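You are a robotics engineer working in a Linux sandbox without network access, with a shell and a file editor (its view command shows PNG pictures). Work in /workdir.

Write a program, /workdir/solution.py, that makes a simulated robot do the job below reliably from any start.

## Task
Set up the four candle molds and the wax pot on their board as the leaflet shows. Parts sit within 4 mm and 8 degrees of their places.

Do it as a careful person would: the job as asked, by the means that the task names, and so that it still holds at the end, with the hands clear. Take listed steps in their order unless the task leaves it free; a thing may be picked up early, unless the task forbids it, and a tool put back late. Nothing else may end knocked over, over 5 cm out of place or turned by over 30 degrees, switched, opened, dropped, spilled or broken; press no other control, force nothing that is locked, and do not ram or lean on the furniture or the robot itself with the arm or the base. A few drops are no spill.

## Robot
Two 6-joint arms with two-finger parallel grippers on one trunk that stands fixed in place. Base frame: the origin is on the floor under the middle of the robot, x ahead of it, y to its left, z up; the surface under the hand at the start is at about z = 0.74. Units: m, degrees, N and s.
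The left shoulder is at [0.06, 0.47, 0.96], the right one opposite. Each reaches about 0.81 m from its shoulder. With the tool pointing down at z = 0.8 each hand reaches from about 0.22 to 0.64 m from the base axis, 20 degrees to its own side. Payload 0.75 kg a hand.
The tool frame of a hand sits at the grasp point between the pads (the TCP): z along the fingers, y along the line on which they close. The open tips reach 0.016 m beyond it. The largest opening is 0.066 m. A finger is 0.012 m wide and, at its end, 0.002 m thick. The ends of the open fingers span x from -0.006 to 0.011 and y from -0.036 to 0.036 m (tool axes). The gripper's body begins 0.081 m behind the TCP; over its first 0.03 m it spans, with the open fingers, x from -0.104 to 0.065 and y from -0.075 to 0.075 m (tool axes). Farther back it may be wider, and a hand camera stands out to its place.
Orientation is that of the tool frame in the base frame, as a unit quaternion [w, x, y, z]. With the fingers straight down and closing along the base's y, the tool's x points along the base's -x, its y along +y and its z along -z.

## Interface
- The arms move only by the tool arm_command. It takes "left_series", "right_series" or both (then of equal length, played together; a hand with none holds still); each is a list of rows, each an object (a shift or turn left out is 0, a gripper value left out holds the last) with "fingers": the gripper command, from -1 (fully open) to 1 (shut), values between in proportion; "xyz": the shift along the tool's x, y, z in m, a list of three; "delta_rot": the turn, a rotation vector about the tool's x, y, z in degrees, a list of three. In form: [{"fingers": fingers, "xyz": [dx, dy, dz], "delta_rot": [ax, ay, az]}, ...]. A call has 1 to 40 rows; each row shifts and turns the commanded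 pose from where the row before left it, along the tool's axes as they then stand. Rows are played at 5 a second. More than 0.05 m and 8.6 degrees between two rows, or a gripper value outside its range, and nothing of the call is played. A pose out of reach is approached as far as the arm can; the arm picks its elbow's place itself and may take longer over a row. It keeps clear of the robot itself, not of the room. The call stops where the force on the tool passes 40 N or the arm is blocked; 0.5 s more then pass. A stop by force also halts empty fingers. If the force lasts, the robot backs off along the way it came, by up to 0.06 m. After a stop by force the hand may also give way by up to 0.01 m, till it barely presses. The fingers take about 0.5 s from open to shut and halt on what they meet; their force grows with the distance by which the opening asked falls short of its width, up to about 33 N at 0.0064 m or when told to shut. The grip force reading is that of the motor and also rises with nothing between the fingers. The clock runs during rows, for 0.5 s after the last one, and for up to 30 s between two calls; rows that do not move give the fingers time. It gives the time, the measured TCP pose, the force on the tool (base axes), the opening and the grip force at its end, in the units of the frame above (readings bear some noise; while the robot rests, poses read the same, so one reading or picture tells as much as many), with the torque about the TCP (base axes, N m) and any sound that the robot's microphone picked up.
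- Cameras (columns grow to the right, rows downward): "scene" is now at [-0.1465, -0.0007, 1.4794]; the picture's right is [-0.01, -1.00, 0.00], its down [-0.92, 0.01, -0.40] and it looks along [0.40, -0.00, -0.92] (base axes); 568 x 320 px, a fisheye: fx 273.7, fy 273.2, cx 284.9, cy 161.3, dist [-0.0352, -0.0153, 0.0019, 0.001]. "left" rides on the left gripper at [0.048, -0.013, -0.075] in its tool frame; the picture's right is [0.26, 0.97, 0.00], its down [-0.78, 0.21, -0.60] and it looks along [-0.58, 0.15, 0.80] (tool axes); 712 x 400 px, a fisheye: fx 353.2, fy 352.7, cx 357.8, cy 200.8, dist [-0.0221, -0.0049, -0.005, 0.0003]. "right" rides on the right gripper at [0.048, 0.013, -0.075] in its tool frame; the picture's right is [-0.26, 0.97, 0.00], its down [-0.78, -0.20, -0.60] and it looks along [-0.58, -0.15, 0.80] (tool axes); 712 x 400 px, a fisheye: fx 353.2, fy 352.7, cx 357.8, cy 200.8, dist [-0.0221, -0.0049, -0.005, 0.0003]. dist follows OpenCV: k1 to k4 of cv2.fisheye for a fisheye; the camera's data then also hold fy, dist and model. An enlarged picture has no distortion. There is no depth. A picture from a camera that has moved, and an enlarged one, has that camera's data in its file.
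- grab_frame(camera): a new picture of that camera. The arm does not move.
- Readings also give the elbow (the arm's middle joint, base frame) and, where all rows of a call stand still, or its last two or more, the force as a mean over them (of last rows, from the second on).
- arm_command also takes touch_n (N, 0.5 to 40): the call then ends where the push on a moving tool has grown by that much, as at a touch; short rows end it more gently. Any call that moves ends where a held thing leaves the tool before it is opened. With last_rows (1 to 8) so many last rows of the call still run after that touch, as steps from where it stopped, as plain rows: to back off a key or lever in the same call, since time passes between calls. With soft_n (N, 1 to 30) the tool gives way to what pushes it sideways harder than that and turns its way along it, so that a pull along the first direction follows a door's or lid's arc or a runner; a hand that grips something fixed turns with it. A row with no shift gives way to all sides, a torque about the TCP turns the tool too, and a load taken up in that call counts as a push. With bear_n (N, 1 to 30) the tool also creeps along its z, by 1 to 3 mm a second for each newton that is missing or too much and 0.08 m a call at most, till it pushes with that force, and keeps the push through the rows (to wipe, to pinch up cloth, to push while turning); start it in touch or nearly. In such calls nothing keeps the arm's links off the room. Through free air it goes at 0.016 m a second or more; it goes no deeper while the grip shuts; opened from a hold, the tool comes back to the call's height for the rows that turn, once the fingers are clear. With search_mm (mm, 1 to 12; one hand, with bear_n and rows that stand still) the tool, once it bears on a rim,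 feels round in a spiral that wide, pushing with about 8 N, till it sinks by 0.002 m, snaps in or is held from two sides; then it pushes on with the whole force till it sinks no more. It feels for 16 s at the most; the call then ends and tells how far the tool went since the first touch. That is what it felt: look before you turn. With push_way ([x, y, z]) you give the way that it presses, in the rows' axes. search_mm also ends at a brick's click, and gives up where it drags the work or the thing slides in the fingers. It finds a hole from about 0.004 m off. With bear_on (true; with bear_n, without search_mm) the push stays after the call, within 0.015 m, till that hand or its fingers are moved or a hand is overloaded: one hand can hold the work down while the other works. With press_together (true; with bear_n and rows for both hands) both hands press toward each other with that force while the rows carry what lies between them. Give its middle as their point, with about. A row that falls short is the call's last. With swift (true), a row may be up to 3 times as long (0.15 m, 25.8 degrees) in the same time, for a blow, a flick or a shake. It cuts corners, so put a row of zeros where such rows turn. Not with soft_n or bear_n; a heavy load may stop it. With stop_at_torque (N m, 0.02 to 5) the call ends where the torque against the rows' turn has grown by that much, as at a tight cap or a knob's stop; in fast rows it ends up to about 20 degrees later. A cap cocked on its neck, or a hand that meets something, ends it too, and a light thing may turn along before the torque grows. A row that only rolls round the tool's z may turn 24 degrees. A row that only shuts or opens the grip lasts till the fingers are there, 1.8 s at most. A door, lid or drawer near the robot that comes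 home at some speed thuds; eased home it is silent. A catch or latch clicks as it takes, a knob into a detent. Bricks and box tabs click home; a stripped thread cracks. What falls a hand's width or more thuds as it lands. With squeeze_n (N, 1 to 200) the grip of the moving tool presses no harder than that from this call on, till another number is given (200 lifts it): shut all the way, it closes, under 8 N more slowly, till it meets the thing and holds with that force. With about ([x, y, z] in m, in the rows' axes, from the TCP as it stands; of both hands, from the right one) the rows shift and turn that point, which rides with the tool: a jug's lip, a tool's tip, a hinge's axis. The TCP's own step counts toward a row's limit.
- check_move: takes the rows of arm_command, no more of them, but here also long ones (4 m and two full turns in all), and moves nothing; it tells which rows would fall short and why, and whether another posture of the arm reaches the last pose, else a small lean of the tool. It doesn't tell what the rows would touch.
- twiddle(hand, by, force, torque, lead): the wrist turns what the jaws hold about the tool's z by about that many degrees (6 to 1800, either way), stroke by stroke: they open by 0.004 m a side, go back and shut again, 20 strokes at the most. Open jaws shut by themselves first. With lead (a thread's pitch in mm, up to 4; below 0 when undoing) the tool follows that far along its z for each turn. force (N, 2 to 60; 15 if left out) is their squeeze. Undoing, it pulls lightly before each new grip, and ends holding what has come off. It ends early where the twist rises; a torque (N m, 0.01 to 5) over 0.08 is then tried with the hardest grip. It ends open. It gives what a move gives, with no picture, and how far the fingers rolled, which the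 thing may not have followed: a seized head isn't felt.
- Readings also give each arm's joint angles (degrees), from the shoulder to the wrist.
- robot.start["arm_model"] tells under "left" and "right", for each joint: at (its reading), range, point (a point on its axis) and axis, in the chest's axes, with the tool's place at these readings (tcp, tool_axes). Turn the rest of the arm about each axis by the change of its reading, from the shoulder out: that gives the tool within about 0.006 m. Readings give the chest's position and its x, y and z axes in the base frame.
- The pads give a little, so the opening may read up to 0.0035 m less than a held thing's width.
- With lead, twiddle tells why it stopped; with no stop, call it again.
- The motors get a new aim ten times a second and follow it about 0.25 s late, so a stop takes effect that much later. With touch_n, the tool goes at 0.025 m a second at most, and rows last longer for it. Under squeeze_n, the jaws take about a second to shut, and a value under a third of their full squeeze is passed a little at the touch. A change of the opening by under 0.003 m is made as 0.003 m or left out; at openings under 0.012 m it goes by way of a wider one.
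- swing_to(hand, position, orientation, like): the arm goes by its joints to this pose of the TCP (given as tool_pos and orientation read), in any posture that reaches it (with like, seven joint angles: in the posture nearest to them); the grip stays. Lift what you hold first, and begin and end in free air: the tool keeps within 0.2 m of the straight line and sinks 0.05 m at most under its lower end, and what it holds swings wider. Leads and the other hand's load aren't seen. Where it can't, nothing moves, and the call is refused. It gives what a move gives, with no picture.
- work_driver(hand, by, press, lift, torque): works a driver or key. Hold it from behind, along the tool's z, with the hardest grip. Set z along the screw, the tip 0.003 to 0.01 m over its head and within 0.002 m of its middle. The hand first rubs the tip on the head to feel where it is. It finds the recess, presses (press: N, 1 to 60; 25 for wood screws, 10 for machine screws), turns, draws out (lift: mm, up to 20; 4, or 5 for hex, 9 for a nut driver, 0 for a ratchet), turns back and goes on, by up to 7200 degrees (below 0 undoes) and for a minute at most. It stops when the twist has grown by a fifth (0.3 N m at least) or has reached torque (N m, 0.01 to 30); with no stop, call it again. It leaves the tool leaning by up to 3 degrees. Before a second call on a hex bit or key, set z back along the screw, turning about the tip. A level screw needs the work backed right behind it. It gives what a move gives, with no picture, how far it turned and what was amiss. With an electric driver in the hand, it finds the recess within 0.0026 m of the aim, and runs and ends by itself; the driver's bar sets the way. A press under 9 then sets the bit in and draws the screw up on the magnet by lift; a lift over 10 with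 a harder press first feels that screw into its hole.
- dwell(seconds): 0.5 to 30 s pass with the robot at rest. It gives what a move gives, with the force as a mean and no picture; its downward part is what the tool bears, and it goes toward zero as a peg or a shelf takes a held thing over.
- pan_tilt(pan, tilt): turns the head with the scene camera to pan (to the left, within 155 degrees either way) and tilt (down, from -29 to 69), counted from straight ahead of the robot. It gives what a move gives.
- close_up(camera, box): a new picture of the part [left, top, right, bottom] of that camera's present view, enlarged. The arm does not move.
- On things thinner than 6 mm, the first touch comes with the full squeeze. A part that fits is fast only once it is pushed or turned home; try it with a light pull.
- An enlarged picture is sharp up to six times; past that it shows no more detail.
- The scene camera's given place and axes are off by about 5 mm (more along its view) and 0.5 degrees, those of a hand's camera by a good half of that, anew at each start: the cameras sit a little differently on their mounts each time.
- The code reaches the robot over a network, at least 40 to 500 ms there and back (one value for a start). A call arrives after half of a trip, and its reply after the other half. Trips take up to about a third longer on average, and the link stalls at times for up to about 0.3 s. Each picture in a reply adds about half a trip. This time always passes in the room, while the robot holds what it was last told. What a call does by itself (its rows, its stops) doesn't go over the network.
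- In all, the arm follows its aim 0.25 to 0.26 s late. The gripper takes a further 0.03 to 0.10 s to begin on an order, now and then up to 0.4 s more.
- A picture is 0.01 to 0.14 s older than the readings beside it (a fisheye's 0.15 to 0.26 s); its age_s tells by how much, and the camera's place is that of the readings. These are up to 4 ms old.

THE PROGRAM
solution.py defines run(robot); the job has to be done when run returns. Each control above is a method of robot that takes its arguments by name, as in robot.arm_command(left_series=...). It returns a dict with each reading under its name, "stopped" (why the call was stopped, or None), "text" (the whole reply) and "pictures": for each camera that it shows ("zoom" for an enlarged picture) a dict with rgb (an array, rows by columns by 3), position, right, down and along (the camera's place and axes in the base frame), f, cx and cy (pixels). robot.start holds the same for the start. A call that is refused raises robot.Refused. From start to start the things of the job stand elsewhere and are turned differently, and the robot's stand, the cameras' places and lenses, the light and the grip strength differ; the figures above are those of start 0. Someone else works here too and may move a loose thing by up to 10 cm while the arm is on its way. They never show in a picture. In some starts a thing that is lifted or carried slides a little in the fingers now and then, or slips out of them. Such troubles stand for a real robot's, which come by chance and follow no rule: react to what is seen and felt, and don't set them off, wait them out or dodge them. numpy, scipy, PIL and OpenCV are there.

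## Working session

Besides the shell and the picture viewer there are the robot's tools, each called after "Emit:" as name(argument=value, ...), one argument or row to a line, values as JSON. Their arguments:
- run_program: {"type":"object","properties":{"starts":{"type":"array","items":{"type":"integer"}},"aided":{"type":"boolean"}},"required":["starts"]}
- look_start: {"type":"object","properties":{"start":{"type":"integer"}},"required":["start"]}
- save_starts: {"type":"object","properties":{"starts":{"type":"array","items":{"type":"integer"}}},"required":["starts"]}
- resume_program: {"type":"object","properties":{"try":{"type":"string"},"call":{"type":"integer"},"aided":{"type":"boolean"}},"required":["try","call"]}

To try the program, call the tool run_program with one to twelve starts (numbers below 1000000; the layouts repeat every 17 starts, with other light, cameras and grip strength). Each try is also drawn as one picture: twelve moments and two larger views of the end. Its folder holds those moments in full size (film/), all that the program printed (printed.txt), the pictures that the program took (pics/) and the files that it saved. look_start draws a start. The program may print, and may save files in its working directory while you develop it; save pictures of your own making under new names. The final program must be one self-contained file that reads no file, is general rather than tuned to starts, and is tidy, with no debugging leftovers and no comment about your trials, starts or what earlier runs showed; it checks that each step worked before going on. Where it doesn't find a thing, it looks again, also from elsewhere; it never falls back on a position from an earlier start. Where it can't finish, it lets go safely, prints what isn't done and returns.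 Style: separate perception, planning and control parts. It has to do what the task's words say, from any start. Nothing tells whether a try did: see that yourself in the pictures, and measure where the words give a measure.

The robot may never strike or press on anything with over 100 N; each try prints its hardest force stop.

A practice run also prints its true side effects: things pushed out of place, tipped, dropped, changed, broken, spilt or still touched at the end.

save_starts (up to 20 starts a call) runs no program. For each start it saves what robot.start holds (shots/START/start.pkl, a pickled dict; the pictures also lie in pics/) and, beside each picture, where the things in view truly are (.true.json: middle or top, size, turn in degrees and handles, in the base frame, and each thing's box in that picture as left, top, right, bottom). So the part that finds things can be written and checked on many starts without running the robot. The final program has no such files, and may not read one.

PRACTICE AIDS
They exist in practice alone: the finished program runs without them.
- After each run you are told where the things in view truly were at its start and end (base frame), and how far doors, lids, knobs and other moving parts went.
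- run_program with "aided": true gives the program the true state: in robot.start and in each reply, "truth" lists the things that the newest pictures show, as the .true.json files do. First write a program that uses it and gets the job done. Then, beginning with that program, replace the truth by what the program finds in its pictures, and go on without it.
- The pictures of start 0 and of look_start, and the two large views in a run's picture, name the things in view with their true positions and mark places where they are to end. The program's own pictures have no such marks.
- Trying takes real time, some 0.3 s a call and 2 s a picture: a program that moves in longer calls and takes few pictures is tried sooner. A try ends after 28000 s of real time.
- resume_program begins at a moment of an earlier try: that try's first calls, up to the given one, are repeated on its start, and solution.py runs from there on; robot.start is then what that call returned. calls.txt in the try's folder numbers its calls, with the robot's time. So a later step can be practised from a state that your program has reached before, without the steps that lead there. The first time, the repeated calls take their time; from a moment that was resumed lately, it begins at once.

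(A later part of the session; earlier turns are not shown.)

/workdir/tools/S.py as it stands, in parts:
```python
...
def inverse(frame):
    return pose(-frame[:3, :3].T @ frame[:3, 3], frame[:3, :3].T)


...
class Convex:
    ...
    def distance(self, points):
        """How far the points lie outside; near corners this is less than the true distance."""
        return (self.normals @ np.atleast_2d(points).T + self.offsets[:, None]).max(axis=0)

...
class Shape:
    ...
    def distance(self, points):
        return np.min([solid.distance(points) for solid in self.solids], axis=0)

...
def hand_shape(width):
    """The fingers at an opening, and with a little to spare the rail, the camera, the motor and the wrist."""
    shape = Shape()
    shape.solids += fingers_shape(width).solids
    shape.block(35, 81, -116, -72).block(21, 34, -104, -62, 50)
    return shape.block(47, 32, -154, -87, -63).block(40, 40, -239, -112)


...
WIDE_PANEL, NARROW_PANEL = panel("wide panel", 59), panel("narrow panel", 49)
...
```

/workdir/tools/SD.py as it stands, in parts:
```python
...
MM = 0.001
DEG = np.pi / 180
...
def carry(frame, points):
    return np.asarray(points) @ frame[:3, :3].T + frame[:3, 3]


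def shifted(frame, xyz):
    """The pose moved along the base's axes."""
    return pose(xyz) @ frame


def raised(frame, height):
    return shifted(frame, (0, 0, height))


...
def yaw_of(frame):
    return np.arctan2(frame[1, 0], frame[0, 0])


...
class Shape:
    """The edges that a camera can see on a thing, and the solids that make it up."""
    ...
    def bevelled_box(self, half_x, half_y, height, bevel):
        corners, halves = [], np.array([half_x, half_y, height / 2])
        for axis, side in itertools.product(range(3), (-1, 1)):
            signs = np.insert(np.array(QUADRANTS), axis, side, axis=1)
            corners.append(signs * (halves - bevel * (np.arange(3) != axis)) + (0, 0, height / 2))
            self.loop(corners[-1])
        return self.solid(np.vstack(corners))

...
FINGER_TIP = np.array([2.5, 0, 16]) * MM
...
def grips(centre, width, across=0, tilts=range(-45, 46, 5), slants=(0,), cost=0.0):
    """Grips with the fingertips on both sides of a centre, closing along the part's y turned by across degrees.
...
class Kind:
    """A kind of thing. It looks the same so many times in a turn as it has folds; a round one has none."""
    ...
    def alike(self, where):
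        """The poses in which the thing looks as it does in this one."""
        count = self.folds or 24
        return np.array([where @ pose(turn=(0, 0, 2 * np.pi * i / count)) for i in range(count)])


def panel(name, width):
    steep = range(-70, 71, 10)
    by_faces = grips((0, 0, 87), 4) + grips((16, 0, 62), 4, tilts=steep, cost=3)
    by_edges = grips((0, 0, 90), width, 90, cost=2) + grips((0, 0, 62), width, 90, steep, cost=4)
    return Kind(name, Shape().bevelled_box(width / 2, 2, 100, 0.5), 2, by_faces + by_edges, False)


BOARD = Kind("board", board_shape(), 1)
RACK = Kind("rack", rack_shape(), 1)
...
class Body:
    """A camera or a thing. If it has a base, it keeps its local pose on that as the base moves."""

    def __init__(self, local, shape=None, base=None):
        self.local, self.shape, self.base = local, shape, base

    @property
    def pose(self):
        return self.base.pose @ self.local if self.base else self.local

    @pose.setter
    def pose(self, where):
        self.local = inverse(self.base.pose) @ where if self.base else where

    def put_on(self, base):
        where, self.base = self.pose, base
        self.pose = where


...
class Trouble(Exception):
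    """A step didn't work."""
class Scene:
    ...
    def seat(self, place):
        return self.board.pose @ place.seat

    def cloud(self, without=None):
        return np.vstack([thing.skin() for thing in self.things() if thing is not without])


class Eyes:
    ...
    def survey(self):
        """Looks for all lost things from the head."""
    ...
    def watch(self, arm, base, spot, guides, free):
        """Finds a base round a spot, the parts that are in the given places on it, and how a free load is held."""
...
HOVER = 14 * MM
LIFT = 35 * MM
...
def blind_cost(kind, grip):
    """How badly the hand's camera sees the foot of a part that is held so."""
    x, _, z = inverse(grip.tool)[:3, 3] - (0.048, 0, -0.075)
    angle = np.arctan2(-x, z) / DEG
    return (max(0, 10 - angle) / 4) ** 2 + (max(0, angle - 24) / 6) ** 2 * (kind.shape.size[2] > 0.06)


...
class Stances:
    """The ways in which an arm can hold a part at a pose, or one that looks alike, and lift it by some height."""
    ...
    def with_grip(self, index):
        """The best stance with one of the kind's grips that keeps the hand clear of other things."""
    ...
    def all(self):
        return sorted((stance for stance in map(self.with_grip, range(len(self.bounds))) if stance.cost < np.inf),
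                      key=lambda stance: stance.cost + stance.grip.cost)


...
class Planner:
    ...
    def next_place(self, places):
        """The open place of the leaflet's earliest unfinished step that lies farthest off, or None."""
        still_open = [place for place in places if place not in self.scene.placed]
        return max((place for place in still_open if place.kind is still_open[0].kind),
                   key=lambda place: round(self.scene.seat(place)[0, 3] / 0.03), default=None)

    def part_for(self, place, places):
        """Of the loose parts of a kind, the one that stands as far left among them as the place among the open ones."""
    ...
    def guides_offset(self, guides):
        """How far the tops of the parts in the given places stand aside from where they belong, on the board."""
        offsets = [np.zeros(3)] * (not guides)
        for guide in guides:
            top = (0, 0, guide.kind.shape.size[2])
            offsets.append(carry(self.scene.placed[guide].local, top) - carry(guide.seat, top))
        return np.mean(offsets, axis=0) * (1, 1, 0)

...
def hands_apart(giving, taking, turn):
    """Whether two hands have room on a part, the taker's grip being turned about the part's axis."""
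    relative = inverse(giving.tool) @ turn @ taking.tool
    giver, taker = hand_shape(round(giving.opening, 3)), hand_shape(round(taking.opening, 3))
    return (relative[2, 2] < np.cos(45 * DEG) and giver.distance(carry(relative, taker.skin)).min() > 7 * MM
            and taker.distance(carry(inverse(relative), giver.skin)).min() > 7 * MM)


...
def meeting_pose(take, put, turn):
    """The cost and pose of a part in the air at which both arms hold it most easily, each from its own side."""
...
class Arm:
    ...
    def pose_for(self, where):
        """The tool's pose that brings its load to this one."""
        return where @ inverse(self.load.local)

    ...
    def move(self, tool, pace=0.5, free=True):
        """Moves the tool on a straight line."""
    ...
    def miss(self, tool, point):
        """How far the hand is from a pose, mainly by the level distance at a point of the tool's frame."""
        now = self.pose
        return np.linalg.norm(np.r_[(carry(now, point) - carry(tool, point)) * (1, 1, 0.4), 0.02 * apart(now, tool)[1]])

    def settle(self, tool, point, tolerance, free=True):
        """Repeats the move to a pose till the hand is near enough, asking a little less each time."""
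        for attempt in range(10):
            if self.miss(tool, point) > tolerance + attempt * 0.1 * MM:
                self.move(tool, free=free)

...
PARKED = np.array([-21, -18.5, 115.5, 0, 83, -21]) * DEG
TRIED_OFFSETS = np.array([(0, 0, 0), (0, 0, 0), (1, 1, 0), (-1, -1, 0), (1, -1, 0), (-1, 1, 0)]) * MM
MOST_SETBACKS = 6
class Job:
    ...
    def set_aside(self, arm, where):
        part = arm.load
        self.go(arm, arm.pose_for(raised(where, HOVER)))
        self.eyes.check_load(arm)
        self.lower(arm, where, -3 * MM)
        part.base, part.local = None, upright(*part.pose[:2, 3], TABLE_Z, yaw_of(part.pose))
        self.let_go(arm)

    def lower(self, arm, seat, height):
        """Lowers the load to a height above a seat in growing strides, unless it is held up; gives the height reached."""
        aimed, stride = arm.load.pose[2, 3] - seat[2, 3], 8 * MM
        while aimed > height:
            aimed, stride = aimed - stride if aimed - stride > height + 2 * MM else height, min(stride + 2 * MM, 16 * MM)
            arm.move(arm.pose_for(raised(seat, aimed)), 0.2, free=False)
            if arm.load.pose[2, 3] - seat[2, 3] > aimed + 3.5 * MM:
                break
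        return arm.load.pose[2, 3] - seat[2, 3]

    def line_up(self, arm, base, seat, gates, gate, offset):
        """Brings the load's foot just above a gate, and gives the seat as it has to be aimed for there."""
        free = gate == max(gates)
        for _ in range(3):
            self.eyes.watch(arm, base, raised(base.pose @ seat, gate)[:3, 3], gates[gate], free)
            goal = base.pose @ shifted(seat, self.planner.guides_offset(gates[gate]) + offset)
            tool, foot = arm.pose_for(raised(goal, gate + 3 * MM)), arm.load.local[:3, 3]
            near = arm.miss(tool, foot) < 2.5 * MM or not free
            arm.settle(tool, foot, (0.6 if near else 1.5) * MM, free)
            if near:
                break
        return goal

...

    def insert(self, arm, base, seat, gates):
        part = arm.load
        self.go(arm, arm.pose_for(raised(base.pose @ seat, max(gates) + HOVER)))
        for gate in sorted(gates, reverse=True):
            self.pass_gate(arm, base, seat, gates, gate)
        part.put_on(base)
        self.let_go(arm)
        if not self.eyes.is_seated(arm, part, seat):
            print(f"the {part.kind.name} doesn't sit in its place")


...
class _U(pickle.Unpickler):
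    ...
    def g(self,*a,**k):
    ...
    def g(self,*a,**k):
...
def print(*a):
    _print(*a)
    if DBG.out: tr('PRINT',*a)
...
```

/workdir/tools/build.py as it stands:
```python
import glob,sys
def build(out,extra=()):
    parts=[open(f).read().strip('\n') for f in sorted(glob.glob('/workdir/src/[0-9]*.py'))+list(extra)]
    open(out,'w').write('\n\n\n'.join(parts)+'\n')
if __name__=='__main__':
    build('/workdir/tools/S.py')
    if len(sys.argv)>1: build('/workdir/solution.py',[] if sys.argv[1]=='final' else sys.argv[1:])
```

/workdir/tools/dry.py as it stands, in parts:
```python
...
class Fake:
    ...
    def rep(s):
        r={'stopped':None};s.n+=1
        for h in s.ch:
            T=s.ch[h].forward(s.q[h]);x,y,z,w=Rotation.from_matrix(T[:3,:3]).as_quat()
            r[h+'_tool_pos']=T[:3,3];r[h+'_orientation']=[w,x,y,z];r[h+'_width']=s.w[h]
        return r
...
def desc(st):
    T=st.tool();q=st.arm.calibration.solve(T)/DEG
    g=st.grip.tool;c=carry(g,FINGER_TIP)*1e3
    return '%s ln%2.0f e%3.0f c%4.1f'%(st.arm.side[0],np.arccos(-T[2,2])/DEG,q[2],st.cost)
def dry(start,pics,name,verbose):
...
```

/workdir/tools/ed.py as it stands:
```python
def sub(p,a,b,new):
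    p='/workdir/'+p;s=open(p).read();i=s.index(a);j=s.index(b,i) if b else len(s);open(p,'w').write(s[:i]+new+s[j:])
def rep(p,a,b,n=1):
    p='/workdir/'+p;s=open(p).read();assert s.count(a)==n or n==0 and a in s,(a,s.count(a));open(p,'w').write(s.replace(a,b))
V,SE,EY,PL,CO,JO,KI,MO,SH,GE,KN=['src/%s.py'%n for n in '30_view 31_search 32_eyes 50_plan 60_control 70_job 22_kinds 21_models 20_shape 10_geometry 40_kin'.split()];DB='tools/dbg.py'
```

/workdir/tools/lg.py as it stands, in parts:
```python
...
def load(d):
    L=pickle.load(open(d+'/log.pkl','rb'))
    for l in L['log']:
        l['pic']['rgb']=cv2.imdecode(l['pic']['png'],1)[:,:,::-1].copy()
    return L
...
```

```bash
cd /workdir/tools; cat > /tmp/e3.py <<'EOF'
import sys; sys.path.insert(0,'/workdir/tools')
from ed import *
sub(JO,'    def lower(','    def line_up','''    def lower(self, arm, seat, end):
        """Lowers the load in growing strides to a height above a seat, or till something bears it; gives its height."""
        height = aimed = arm.load.pose[2, 3] - seat[2, 3]
        stride, unloaded = 8 * MM, arm.upward_force()
        while height > end + 1.5 * MM:
            goal = (end or -2.5 * MM) if aimed > end else aimed - 3 * MM
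            aimed, stride = aimed - stride if aimed - stride > goal + 2 * MM else goal, min(stride + 2 * MM, 16 * MM)
            arm.move(arm.pose_for(raised(seat, aimed)), 0.2, free=False)
            height = arm.load.pose[2, 3] - seat[2, 3]
            if height - aimed > (2.5 if arm.upward_force() > unloaded + 4.5 else 9) * MM:
                break
        return height

''')
sub(JO,'    def line_up','    def insert','''    def line_up(self, arm, base, seat, gates, gate, height, offset):
        """Brings the load's foot to a height just above a gate, and gives the seat as it has to be aimed for there."""
        free = gate == max(gates)
        for _ in range(3):
            self.eyes.watch(arm, base, raised(base.pose @ seat, gate)[:3, 3], gates[gate], free)
            goal = base.pose @ shifted(seat, self.planner.guides_offset(gates[gate]) + offset)
            tool, foot = arm.pose_for(raised(goal, height)), arm.load.local[:3, 3]
            near = arm.miss(tool, foot) < 2.5 * MM or not free
            arm.settle(tool, foot, (0.6 if near else 1.5) * MM, free)
            if near:
                break
        return goal

    def pass_gate(self, arm, base, seat, gates, gate):
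        """Lowers the load through a gate to the next one or to its seat, trying to each side where it is held up."""
        end, rim = max((other + 3 * MM for other in gates if other < gate), default=0), gate
        for attempt, offset in enumerate(TRIED_OFFSETS):
            goal = self.line_up(arm, base, seat, gates, gate, rim + 3 * MM, offset)
            height = self.lower(arm, goal, end)
            if height < end + np.clip(0.4 * (gate - end), (2.2 + 0.2 * attempt) * MM, 8 * MM):
                return
            rim = max(gate, height)
            arm.move(arm.pose_for(raised(goal, rim + 4 * MM)), free=False)
        raise Trouble(f"the {arm.load.kind.name} doesn't go in")

''')
rep(JO,'self.lower(arm, where, -3 * MM)','self.lower(arm, where, 0)')
rep(JO,'(1, 1, 0), (-1, -1, 0), (1, -1, 0), (-1, 1, 0)]) * MM','(1, 1, 0), (-1, -1, 0), (0, 0, 0), (1, -1, 0), (-1, 1, 0), (0, 0, 0)]) * MM')
rep(CO,'''    @property
    def pose(self):''','''    def upward_force(self):
        return self.link.readings[self.side + "_wrist_force"][2]

    @property
    def pose(self):''')
rep('tools/dry.py',"r[h+'_width']=s.w[h]","r[h+'_width']=s.w[h];r[h+'_wrist_force']=[0,0,0]")
EOF
python3 /tmp/e3.py; python3 build.py; cat > pl.py <<'EOF'
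from dry import *
def setup(st,nplaced):
    L=load('../runs/013_start%d'%st);f=Fake(L['start'],[l['pic'] for l in L['log'][:4]]);J=Job(f);J.eyes.survey()
    for _ in range(nplaced):
        p=J.planner.next_place(J.places);t=J.planner.part_for(p,J.places);t.base,t.local=J.scene.board,p.seat;J.scene.placed[p]=t
    return J
def gd(g):
    return 'w%.0f c%s ax%s'%(g.width*1e3,(carry(g.tool,FINGER_TIP)*1e3).round().astype(int),g.tool[:3,2].round(2))
if __name__=='__main__':
    J=setup(int(sys.argv[1]),int(sys.argv[2]));place=J.planner.next_place(J.places);part=J.planner.part_for(place,J.places);kind=part.kind;cloud=J.scene.cloud(without=part)
    print(kind.name,part.pose[:3,3],yaw_of(part.pose)/DEG,'->',J.scene.seat(place)[:3,3],yaw_of(J.scene.seat(place))/DEG)
    blind=[blind_cost(kind,g) for g in kind.grips]
    for arm in J.arms:
        for nm,s in (('take',Stances(arm,kind,part.pose,LIFT,cloud)),('put',Stances(arm,kind,J.scene.seat(place),max(place.gates)+HOVER,cloud,blind))):
            a=s.all();print(arm.side,nm,len(a))
            for st in a[:int(sys.argv[3])]: print('   ',desc(st),gd(st.grip),st.grip.cost)
EOF
python3 pl.py 21 3 14;  python3 pl.py 21 4 8
```

```text
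narrow panel [0.563 0.344 0.744] 3.957334934943175 -> [ 0.575 -0.163  0.748] 171.06571542573332
left take 102
    l ln 0 e 70 c 0.0 w4 c[ 0  0 87] ax[ 0.  0. -1.] 0.0
    l ln 0 e 70 c 0.0 w4 c[ 0  0 87] ax[ 0.  0. -1.] 0.0
    l ln 5 e 63 c 0.0 w4 c[ 0  0 87] ax[-0.09  0.   -1.  ] 0.0
    l ln 5 e 63 c 0.0 w4 c[ 0  0 87] ax[ 0.09 -0.   -1.  ] 0.0
    l ln 5 e 76 c 0.0 w4 c[ 0  0 87] ax[ 0.09  0.   -1.  ] 0.0
    l ln 5 e 76 c 0.0 w4 c[ 0  0 87] ax[-0.09  0.   -1.  ] 0.0
    l ln10 e 55 c 0.2 w4 c[ 0  0 87] ax[-0.17  0.   -0.98] 0.0
    l ln10 e 55 c 0.2 w4 c[ 0  0 87] ax[ 0.17 -0.   -0.98] 0.0
    l ln10 e 82 c 0.2 w4 c[ 0  0 87] ax[ 0.17  0.   -0.98] 0.0
    l ln10 e 82 c 0.2 w4 c[ 0  0 87] ax[-0.17  0.   -0.98] 0.0
    l ln15 e 88 c 0.4 w4 c[ 0  0 87] ax[ 0.26  0.   -0.97] 0.0
    l ln15 e 88 c 0.4 w4 c[ 0  0 87] ax[-0.26  0.   -0.97] 0.0
    l ln15 e 45 c 0.9 w4 c[ 0  0 87] ax[-0.26  0.   -0.97] 0.0
    l ln15 e 45 c 0.9 w4 c[ 0  0 87] ax[ 0.26 -0.   -0.97] 0.0
left put 0
right take 0
right put 20
    r ln15 e 53 c 1.1 w4 c[ 0  0 87] ax[ 0.26  0.   -0.97] 0.0
    r ln15 e 53 c 1.1 w4 c[ 0  0 87] ax[-0.26  0.   -0.97] 0.0
    r ln15 e 55 c 1.6 w4 c[ 0  0 87] ax[-0.26  0.   -0.97] 0.0
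    r ln15 e 55 c 1.6 w4 c[ 0  0 87] ax[ 0.26 -0.   -0.97] 0.0
    r ln20 e 60 c 2.4 w4 c[ 0  0 87] ax[ 0.34  0.   -0.94] 0.0
    r ln20 e 60 c 2.4 w4 c[ 0  0 87] ax[-0.34  0.   -0.94] 0.0
    r ln20 e 61 c 2.7 w4 c[ 0  0 87] ax[-0.34  0.   -0.94] 0.0
    r ln20 e 61 c 2.7 w4 c[ 0  0 87] ax[ 0.34 -0.   -0.94] 0.0
    r ln25 e 67 c 4.9 w4 c[ 0  0 87] ax[-0.42  0.   -0.91] 0.0
    r ln25 e 67 c 4.9 w4 c[ 0  0 87] ax[ 0.42 -0.   -0.91] 0.0
    r ln25 e 65 c 5.3 w4 c[ 0  0 87] ax[ 0.42  0.   -0.91] 0.0
    r ln25 e 65 c 5.3 w4 c[ 0  0 87] ax[-0.42  0.   -0.91] 0.0
    r ln30 e 72 c 8.3 w4 c[ 0  0 87] ax[-0.5   0.   -0.87] 0.0
    r ln30 e 72 c 8.3 w4 c[ 0  0 87] ax[ 0.5  -0.   -0.87] 0.0
narrow panel [0.569 0.26  0.744] 3.957334934943175 -> [ 0.567 -0.216  0.748] 171.06571542573332
left take 126
    l ln 0 e 56 c 0.0 w4 c[ 0  0 87] ax[ 0.  0. -1.] 0.0
    l ln 0 e 56 c 0.0 w4 c[ 0  0 87] ax[ 0.  0. -1.] 0.0
    l ln 5 e 64 c 0.0 w4 c[ 0  0 87] ax[ 0.09  0.   -1.  ] 0.0
    l ln 5 e 64 c 0.0 w4 c[ 0  0 87] ax[-0.09  0.   -1.  ] 0.0
    l ln 5 e 47 c 0.1 w4 c[ 0  0 87] ax[ 0.09 -0.   -1.  ] 0.0
    l ln 5 e 47 c 0.1 w4 c[ 0  0 87] ax[-0.09  0.   -1.  ] 0.0
    l ln10 e 71 c 0.2 w4 c[ 0  0 87] ax[-0.17  0.   -0.98] 0.0
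    l ln10 e 71 c 0.2 w4 c[ 0  0 87] ax[ 0.17  0.   -0.98] 0.0
left put 0
right take 0
right put 32
    r ln 5 e 56 c 0.2 w4 c[ 0  0 87] ax[ 0.09  0.   -1.  ] 0.0
    r ln 5 e 56 c 0.2 w4 c[ 0  0 87] ax[-0.09  0.   -1.  ] 0.0
    r ln10 e 63 c 0.2 w4 c[ 0  0 87] ax[ 0.17  0.   -0.98] 0.0
    r ln10 e 63 c 0.2 w4 c[ 0  0 87] ax[-0.17  0.   -0.98] 0.0
    r ln15 e 69 c 0.8 w4 c[ 0  0 87] ax[ 0.26  0.   -0.97] 0.0
    r ln15 e 69 c 0.8 w4 c[ 0  0 87] ax[-0.26  0.   -0.97] 0.0
    r ln 5 e 58 c 1.0 w4 c[ 0  0 87] ax[-0.09  0.   -1.  ] 0.0
    r ln 5 e 58 c 1.0 w4 c[ 0  0 87] ax[ 0.09 -0.   -1.  ] 0.0
```

```bash
cd /workdir/tools; cat > t40.py <<'EOF'
from pl import *
for st,n in ((21,2),(21,3),(21,4),(28,3),(28,4)):
    J=setup(st,n);place=J.planner.next_place(J.places);part=J.planner.part_for(place,J.places);kind=part.kind;cloud=J.scene.cloud(without=part)
    blind=[blind_cost(kind,g) for g in kind.grips]
    T=Stances(J.arms[0],kind,part.pose,LIFT,cloud).all();P=Stances(J.arms[1],kind,J.scene.seat(place),max(place.gates)+HOVER,cloud,blind).all()
    print(st,n,kind.name,part.pose[:3,3],len(T),len(P))
    k=0
    for t in T:
        if carry(t.grip.tool,FINGER_TIP)[2]<0.07 and abs(t.grip.tool[2,2])<0.9:
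            r=[(round(p.cost+meeting_pose(t,p,turn)[0],1)) for p in P[:12] for turn in kind.alike(np.eye(4)) if hands_apart(t.grip,p.grip,turn)]
            k+=1
            if k<9: print('   ',desc(t),gd(t.grip),sorted(r)[:3])
EOF
python3 t40.py
```

```text
21 2 wide panel [0.56  0.386 0.744] 98 127
    l ln30 e 82 c 1.8 w59 c[ 0  0 62] ax[ 0.    0.5  -0.87] []
    l ln30 e 82 c 1.8 w59 c[ 0  0 62] ax[-0.   -0.5  -0.87] []
    l ln30 e 82 c 1.8 w59 c[ 0  0 62] ax[-0.   -0.5  -0.87] []
    l ln30 e 82 c 1.8 w59 c[ 0  0 62] ax[ 0.    0.5  -0.87] []
    l ln40 e 82 c 3.1 w59 c[ 0  0 62] ax[-0.   -0.64 -0.77] []
    l ln40 e 82 c 3.1 w59 c[ 0  0 62] ax[ 0.    0.64 -0.77] []
    l ln40 e 82 c 3.1 w59 c[ 0  0 62] ax[ 0.    0.64 -0.77] []
    l ln40 e 82 c 3.1 w59 c[ 0  0 62] ax[-0.   -0.64 -0.77] []
21 3 narrow panel [0.563 0.344 0.744] 102 20
    l ln30 e 54 c 1.6 w49 c[ 0  0 62] ax[-0.   -0.5  -0.87] []
    l ln30 e 54 c 1.6 w49 c[ 0  0 62] ax[ 0.    0.5  -0.87] []
    l ln30 e 81 c 1.8 w49 c[ 0  0 62] ax[ 0.    0.5  -0.87] []
    l ln30 e 81 c 1.8 w49 c[ 0  0 62] ax[-0.   -0.5  -0.87] []
    l ln40 e 82 c 3.1 w49 c[ 0  0 62] ax[-0.   -0.64 -0.77] []
    l ln40 e 82 c 3.1 w49 c[ 0  0 62] ax[ 0.    0.64 -0.77] []
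    l ln40 e 82 c 3.1 w49 c[ 0  0 62] ax[ 0.    0.64 -0.77] []
    l ln40 e 82 c 3.1 w49 c[ 0  0 62] ax[-0.   -0.64 -0.77] []
21 4 narrow panel [0.569 0.26  0.744] 126 32
    l ln30 e 75 c 1.8 w49 c[ 0  0 62] ax[ 0.    0.5  -0.87] []
    l ln30 e 75 c 1.8 w49 c[ 0  0 62] ax[-0.   -0.5  -0.87] []
    l ln30 e 76 c 1.8 w49 c[ 0  0 62] ax[-0.   -0.5  -0.87] []
    l ln30 e 76 c 1.8 w49 c[ 0  0 62] ax[ 0.    0.5  -0.87] []
    l ln30 e 88 c 3.3 w4 c[16  0 62] ax[ 0.5   0.   -0.87] []
    l ln30 e 90 c 3.7 w4 c[16  0 62] ax[ 0.5  -0.   -0.87] []
    l ln30 e 96 c 3.9 w4 c[16  0 62] ax[-0.5   0.   -0.87] []
    l ln30 e 97 c 4.2 w4 c[16  0 62] ax[-0.5   0.   -0.87] []
28 3 narrow panel [0.457 0.407 0.744] 104 10
    l ln30 e 82 c 1.4 w4 c[16  0 62] ax[ 0.5  -0.   -0.87] []
    l ln30 e 71 c 1.5 w4 c[16  0 62] ax[-0.5   0.   -0.87] [np.float64(16.1), np.float64(16.1)]
    l ln30 e 97 c 1.7 w49 c[ 0  0 62] ax[-0.   -0.5  -0.87] []
    l ln30 e 97 c 1.7 w49 c[ 0  0 62] ax[ 0.    0.5  -0.87] []
    l ln30 e111 c 1.9 w49 c[ 0  0 62] ax[ 0.    0.5  -0.87] []
    l ln30 e111 c 1.9 w49 c[ 0  0 62] ax[-0.   -0.5  -0.87] []
    l ln40 e 72 c 2.9 w4 c[16  0 62] ax[ 0.64 -0.   -0.77] []
    l ln40 e 58 c 4.1 w4 c[16  0 62] ax[-0.64  0.   -0.77] [np.float64(6.0), np.float64(6.0), np.float64(10.0)]
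28 4 narrow panel [0.463 0.323 0.744] 119 12
    l ln30 e 74 c 1.5 w4 c[16  0 62] ax[ 0.5  -0.   -0.87] []
    l ln30 e 62 c 1.5 w4 c[16  0 62] ax[-0.5   0.   -0.87] [np.float64(16.8), np.float64(16.8)]
    l ln30 e 84 c 1.6 w49 c[ 0  0 62] ax[-0.   -0.5  -0.87] []
    l ln30 e 84 c 1.6 w49 c[ 0  0 62] ax[ 0.    0.5  -0.87] []
    l ln30 e109 c 1.9 w49 c[ 0  0 62] ax[ 0.    0.5  -0.87] []
    l ln30 e109 c 1.9 w49 c[ 0  0 62] ax[-0.   -0.5  -0.87] []
    l ln40 e 63 c 3.3 w4 c[16  0 62] ax[ 0.64 -0.   -0.77] []
    l ln30 e 75 c 3.6 w4 c[16  0 62] ax[ 0.5   0.   -0.87] []
```

```bash
cd /workdir/tools; cat > /tmp/e4.py <<'EOF'
import sys; sys.path.insert(0,'/workdir/tools')
from ed import *
sub(KI,'def panel(','BOARD =','''def panel(name, width):
    """A panel is held at its top; the low grips at its side leave the top free for the other hand."""
    at_top = grips((0, 0, 87), 4) + grips((10, 0, 87), 4, cost=1.5) + grips((0, 0, 90), width, 90, cost=2)
    at_side = [grip for z in (36, 55) for grip in grips((width / 2 - 9, 0, z), 4, tilts=range(-70, 71, 5), cost=3)]
    return Kind(name, Shape().bevelled_box(width / 2, 2, 100, 0.5), 2, at_top + at_side, False)


''')
EOF
python3 /tmp/e4.py; python3 build.py; python3 dry.py 0 21 28 | cut -c1-150
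```

```text
21
  wide panel     l ln20 e 88 c 0.8 | r ln40 e 71 c 3.1 w4 g3.0 AIR l ln20 e 76 c 0.0 r ln40 e 56 c 0.0 1.9s
  wide panel     l ln15 e 94 c 0.5 | r ln35 e 86 c 2.5 w4 g3.0 AIR l ln15 e 88 c 0.0 r ln35 e 50 c 0.0 2.2s
Setback: no hand can bring the narrow panel to its place
  TROUBLE recover
  calls 87 time 294 cpu 25
28
Setback: no hand can bring the wide panel to its place
  TROUBLE recover
  calls 32 time 134 cpu 13
```

```bash
cd /workdir/tools; cat > t40.py <<'EOF'
from pl import *
for st,n in ((21,3),(21,4),(28,1),(28,3)):
    J=setup(st,n);place=J.planner.next_place(J.places);part=J.planner.part_for(place,J.places);kind=part.kind;cloud=J.scene.cloud(without=part)
    blind=[blind_cost(kind,g) for g in kind.grips]
    TT=Stances(J.arms[0],kind,part.pose,LIFT,cloud);T=TT.all();P=Stances(J.arms[1],kind,J.scene.seat(place),max(place.gates)+HOVER,cloud,blind).all()
    print(st,n,kind.name,part.pose[:3,3],round(yaw_of(part.pose)/DEG),len(T),len(P))
    for z in (36,55):
      for sx in (1,-1):
        gs=[i for i,g in enumerate(kind.grips) if abs(carry(g.tool,FINGER_TIP)[2]*1e3-z)<1 and g.tool[0,0]*sx>0]
        print('  z',z,'camside',sx,' '.join('%d:%s'%(round(np.arcsin(-kind.grips[i].tool[0,2])/DEG),'%.0f'%TT.with_grip(i).cost if TT.with_grip(i).cost<99 else 'R' if TT.bounds[i]>99 else 'C') for i in gs))
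    print('  puts',[(round(carry(p.grip.tool,FINGER_TIP)[0]*1e3),round(p.grip.width*1e3),round(np.arcsin(-p.grip.tool[0,2])/DEG),int(np.sign(p.grip.tool[0,0])),round(p.cost)) for p in P[:14]])
EOF
python3 t40.py
```

```text
21 3 narrow panel [0.563 0.344 0.744] 4 131 38
  z 36 camside 1 70:R 65:R 60:R 55:R 50:R 45:R 40:R 35:R 30:R 25:R 20:3 15:1 10:0 5:0 0:0 -5:0 -10:0 -15:0 -20:1 -25:5 -30:R -35:R -40:R -45:R -50:R -55:R -60:R -65:R -70:R
  z 36 camside -1 -70:R -65:R -60:R -55:R -50:R -45:R -40:R -35:R -30:R -25:4 -20:2 -15:1 -10:0 -5:0 0:0 5:0 10:0 15:3 20:4 25:R 30:R 35:R 40:R 45:R 50:R 55:R 60:R 65:R 70:R
  z 55 camside 1 70:R 65:R 60:R 55:R 50:R 45:R 40:R 35:R 30:R 25:4 20:2 15:1 10:0 5:0 0:0 -5:0 -10:0 -15:0 -20:1 -25:4 -30:R -35:R -40:R -45:R -50:R -55:R -60:R -65:R -70:R
  z 55 camside -1 -70:R -65:R -60:R -55:R -50:R -45:R -40:R -35:R -30:R -25:3 -20:1 -15:0 -10:0 -5:0 0:0 5:0 10:0 15:2 20:3 25:5 30:R 35:R 40:R 45:R 50:R 55:R 60:R 65:R 70:R
  puts [(0, 4, -15, -1, 1), (0, 4, 15, 1, 1), (0, 4, 15, -1, 2), (0, 4, -15, 1, 2), (0, 4, -20, -1, 2), (0, 4, 20, 1, 2), (0, 4, 20, -1, 3), (0, 4, -20, 1, 3), (10, 4, -20, 1, 1), (10, 4, -15, 1, 1), (10, 4, -25, 1, 2), (0, 4, 25, -1, 5), (0, 4, -25, 1, 5), (10, 4, -15, -1, 3)]
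21 4 narrow panel [0.569 0.26  0.744] 4 206 58
  z 36 camside 1 70:16 65:14 60:12 55:11 50:10 45:9 40:R 35:R 30:5 25:3 20:1 15:0 10:0 5:0 0:0 -5:0 -10:0 -15:1 -20:2 -25:3 -30:4 -35:R -40:R -45:R -50:10 -55:10 -60:C -65:C -70:R
  z 36 camside -1 -70:R -65:13 -60:12 -55:11 -50:10 -45:R -40:R -35:6 -30:4 -25:2 -20:1 -15:0 -10:0 -5:0 0:0 5:0 10:1 15:1 20:2 25:3 30:5 35:R 40:R 45:9 50:10 55:10 60:C 65:C 70:C
  z 55 camside 1 70:16 65:13 60:11 55:11 50:10 45:9 40:R 35:6 30:4 25:2 20:1 15:0 10:0 5:0 0:0 -5:0 -10:0 -15:1 -20:2 -25:3 -30:4 -35:6 -40:R -45:R -50:10 -55:10 -60:11 -65:11 -70:C
  z 55 camside -1 -70:14 -65:13 -60:12 -55:11 -50:10 -45:R -40:R -35:6 -30:4 -25:2 -20:1 -15:0 -10:0 -5:0 0:0 5:1 10:1 15:1 20:2 25:3 30:4 35:6 40:R 45:9 50:10 55:10 60:10 65:11 70:C
  puts [(0, 4, -5, -1, 0), (0, 4, 5, 1, 0), (0, 4, -10, -1, 0), (0, 4, 10, 1, 0), (0, 4, -15, -1, 1), (0, 4, 15, 1, 1), (0, 4, 5, -1, 1), (0, 4, -5, 1, 1), (0, 4, -10, 1, 1), (0, 4, 10, -1, 1), (0, 4, -15, 1, 2), (0, 4, 15, -1, 2), (0, 4, 0, 1, 2), (0, 4, 0, -1, 2)]
28 1 wide panel [0.453 0.449 0.744] 5 139 16
  z 36 camside 1 70:R 65:R 60:R 55:R 50:R 45:R 40:R 35:R 30:R 25:R 20:R 15:R 10:C 5:C 0:C -5:4 -10:4 -15:5 -20:4 -25:5 -30:5 -35:5 -40:6 -45:7 -50:9 -55:R -60:R -65:R -70:R
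  z 36 camside -1 -70:R -65:R -60:R -55:R -50:R -45:R -40:R -35:R -30:R -25:R -15:8 -10:5 -5:4 0:4 5:4 10:4 15:4 20:5 25:5 30:4 35:2 40:3 45:R 50:R 55:R 60:R 65:R 70:R
  z 55 camside 1 70:R 65:R 60:R 55:R 50:R 45:R 40:R 35:R 30:R 25:R 20:R 15:10 10:3 5:1 0:0 -5:0 -10:1 -15:2 -20:4 -25:5 -30:5 -35:5 -40:6 -45:8 -50:10 -55:R -60:R -65:R -70:R
  z 55 camside -1 -70:R -65:R -60:R -55:R -50:R -45:R -40:R -35:R -30:R -25:R -20:R -15:3 -10:2 -5:1 0:0 5:0 10:1 15:1 20:1 25:1 30:2 35:2 40:4 45:R 50:R 55:R 60:R 65:R 70:R
  puts [(0, 59, 0, 1, 3), (0, 59, 0, -1, 3), (0, 59, 0, 1, 4), (0, 59, 0, -1, 4), (0, 59, 0, -1, 5), (0, 59, 0, 1, 5), (0, 59, 0, 1, 5), (0, 59, 0, -1, 5), (0, 59, 0, -1, 8), (0, 59, 0, 1, 8), (0, 59, 0, 1, 8), (0, 59, 0, -1, 8), (0, 59, 0, -1, 12), (0, 59, 0, 1, 12)]
28 3 narrow panel [0.457 0.407 0.744] 5 139 17
  z 36 camside 1 70:R 65:R 60:R 55:R 50:R 45:R 40:R 35:R 30:R 25:R 20:R 15:R 10:5 5:4 0:2 -5:0 -10:0 -15:0 -20:1 -25:1 -30:1 -35:2 -40:3 -45:4 -50:R -55:R -60:R -65:R -70:R
  z 36 camside -1 -70:R -65:R -60:R -55:R -50:R -45:R -40:R -35:R -30:R -25:R -20:R -15:3 -10:1 -5:0 0:0 5:0 10:0 15:0 20:1 25:1 30:1 35:2 40:3 45:R 50:R 55:R 60:R 65:R 70:R
  z 55 camside 1 70:R 65:R 60:R 55:R 50:R 45:R 40:R 35:R 30:R 25:R 20:R 15:6 10:2 5:0 0:0 -5:0 -10:0 -15:0 -20:1 -25:1 -30:1 -35:2 -40:3 -45:4 -50:R -55:R -60:R -65:R -70:R
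  z 55 camside -1 -70:R -65:R -60:R -55:R -50:R -45:R -40:R -35:R -30:R -25:R -20:R -15:2 -10:1 -5:0 0:0 5:0 10:0 15:0 20:1 25:1 30:1 35:2 40:4 45:R 50:R 55:R 60:R 65:R 70:R
  puts [(0, 4, -25, -1, 6), (0, 4, 25, 1, 6), (10, 4, -25, 1, 4), (0, 4, -25, 1, 7), (0, 4, 25, -1, 7), (10, 4, -30, 1, 5), (0, 4, 30, 1, 10), (0, 4, -30, -1, 10), (0, 4, 30, -1, 10), (0, 4, -30, 1, 10), (10, 4, -35, 1, 9), (10, 4, -30, -1, 11), (0, 4, -35, -1, 16), (0, 4, 35, 1, 16)]
```

```bash
cd /workdir/tools; cat > t41.py <<'EOF'
from S import *
def gap(a,b,turn):
    rel=inverse(a.tool)@turn@b.tool;A,B=hand_shape(round(a.opening,3)),hand_shape(round(b.opening,3))
    return min(A.distance(carry(rel,B.skin)).min(),B.distance(carry(inverse(rel),A.skin)).min())*1e3
K=Kind('x',NARROW_PANEL.shape,2)
for gz in (30,45,60):
  for tx in (0,-15):
    print('giver z',gz,'taker x',tx)
    for gt in (20,25,30,40,50,60):
        G=Kind('x',K.shape,2,grips((17,0,gz),4,tilts=(gt,-gt))).grips;G=[g for g in G if g.tool[0,2]<0]
        row=[]
        for tt in (0,10,20,30):
            T=[g for g in grips((tx,0,88),4,tilts=(tt,-tt)) if g.tool[0,2]>=-1e-6];T={int(np.sign(g.tool[0,0])):g for g in T}
            row.append('/'.join('%3.0f'%max([gap(g,T[s],np.eye(4)) for g in G],default=-99) for s in (1,-1)))
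        print('   ',gt,'  '.join(row))
EOF
python3 t41.py
```

```text
giver z 30 taker x 0
    20 -32/-37  -22/-37  -13/-22   -7/-11
    25 -22/-38  -13/-31   -6/-10   -3/ -6
    30 -15/-38   -5/-14   -2/ -5    4/ -0
    40   0/ -7    7/  2   12/  7   18/ 13
    50   6/ 10   19/ 16   27/ 21   32/ 27
    60  18/ 21   33/ 28   40/ 34   43/ 41
giver z 30 taker x -15
    20 -22/-36  -10/-34   -4/ -8    2/ -3
    25 -12/-38   -3/-17    4/ -2   11/  6
    30  -3/-27    4/ -1   11/  7   17/ 13
    40   0/  4    9/ 13   22/ 19   27/ 25
    50  11/ 19   23/ 28   37/ 33   42/ 39
    60  24/ 31   39/ 39   48/ 46   52/ 53
giver z 45 taker x 0
    20 -30/-30  -20/-37  -17/-27   -7/-11
    25 -22/-34  -19/-37   -9/-12   -1/ -3
    30 -17/-38  -12/-21   -5/ -5    4/  2
    40 -15/-17   -6/ -0    5/  9   18/ 17
    50  -4/  5    9/ 13   22/ 20   28/ 28
    60   9/ 17   21/ 26   32/ 32   34/ 34
giver z 45 taker x -15
    20 -21/-30  -15/-37   -7/-13    1/ -1
    25 -14/-40  -10/-23   -4/ -2    6/  6
    30 -12/-34  -10/ -8   -0/  7   12/ 13
    40 -12/ -5   -1/ 11   15/ 20   27/ 28
    50   1/ 12   14/ 24   28/ 31   38/ 39
    60  15/ 22   28/ 37   40/ 40   42/ 43
giver z 60 taker x 0
    20 -29/-37  -20/-37  -16/-32  -19/ -8
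    25 -22/-35  -18/-37  -16/-17   -9/ -3
    30 -18/-38  -18/-29  -14/ -4   -6/  4
    40 -19/-26  -14/ -3   -4/  9   10/ 17
    50 -13/  1   -3/ 11   12/ 19   22/ 22
    60  -2/  9   12/ 22   21/ 22   24/ 24
giver z 60 taker x -15
    20 -21/-37  -19/-37  -19/-18   -7/  2
    25 -21/-39  -20/-30  -12/ -3   -3/  8
    30 -18/-35  -17/-16   -9/  6    6/ 15
    40 -18/-15  -10/  6    6/ 16   20/ 27
    50 -11/  1    5/ 14   19/ 29   29/ 32
    60   4/  9   18/ 29   29/ 31   32/ 34
```

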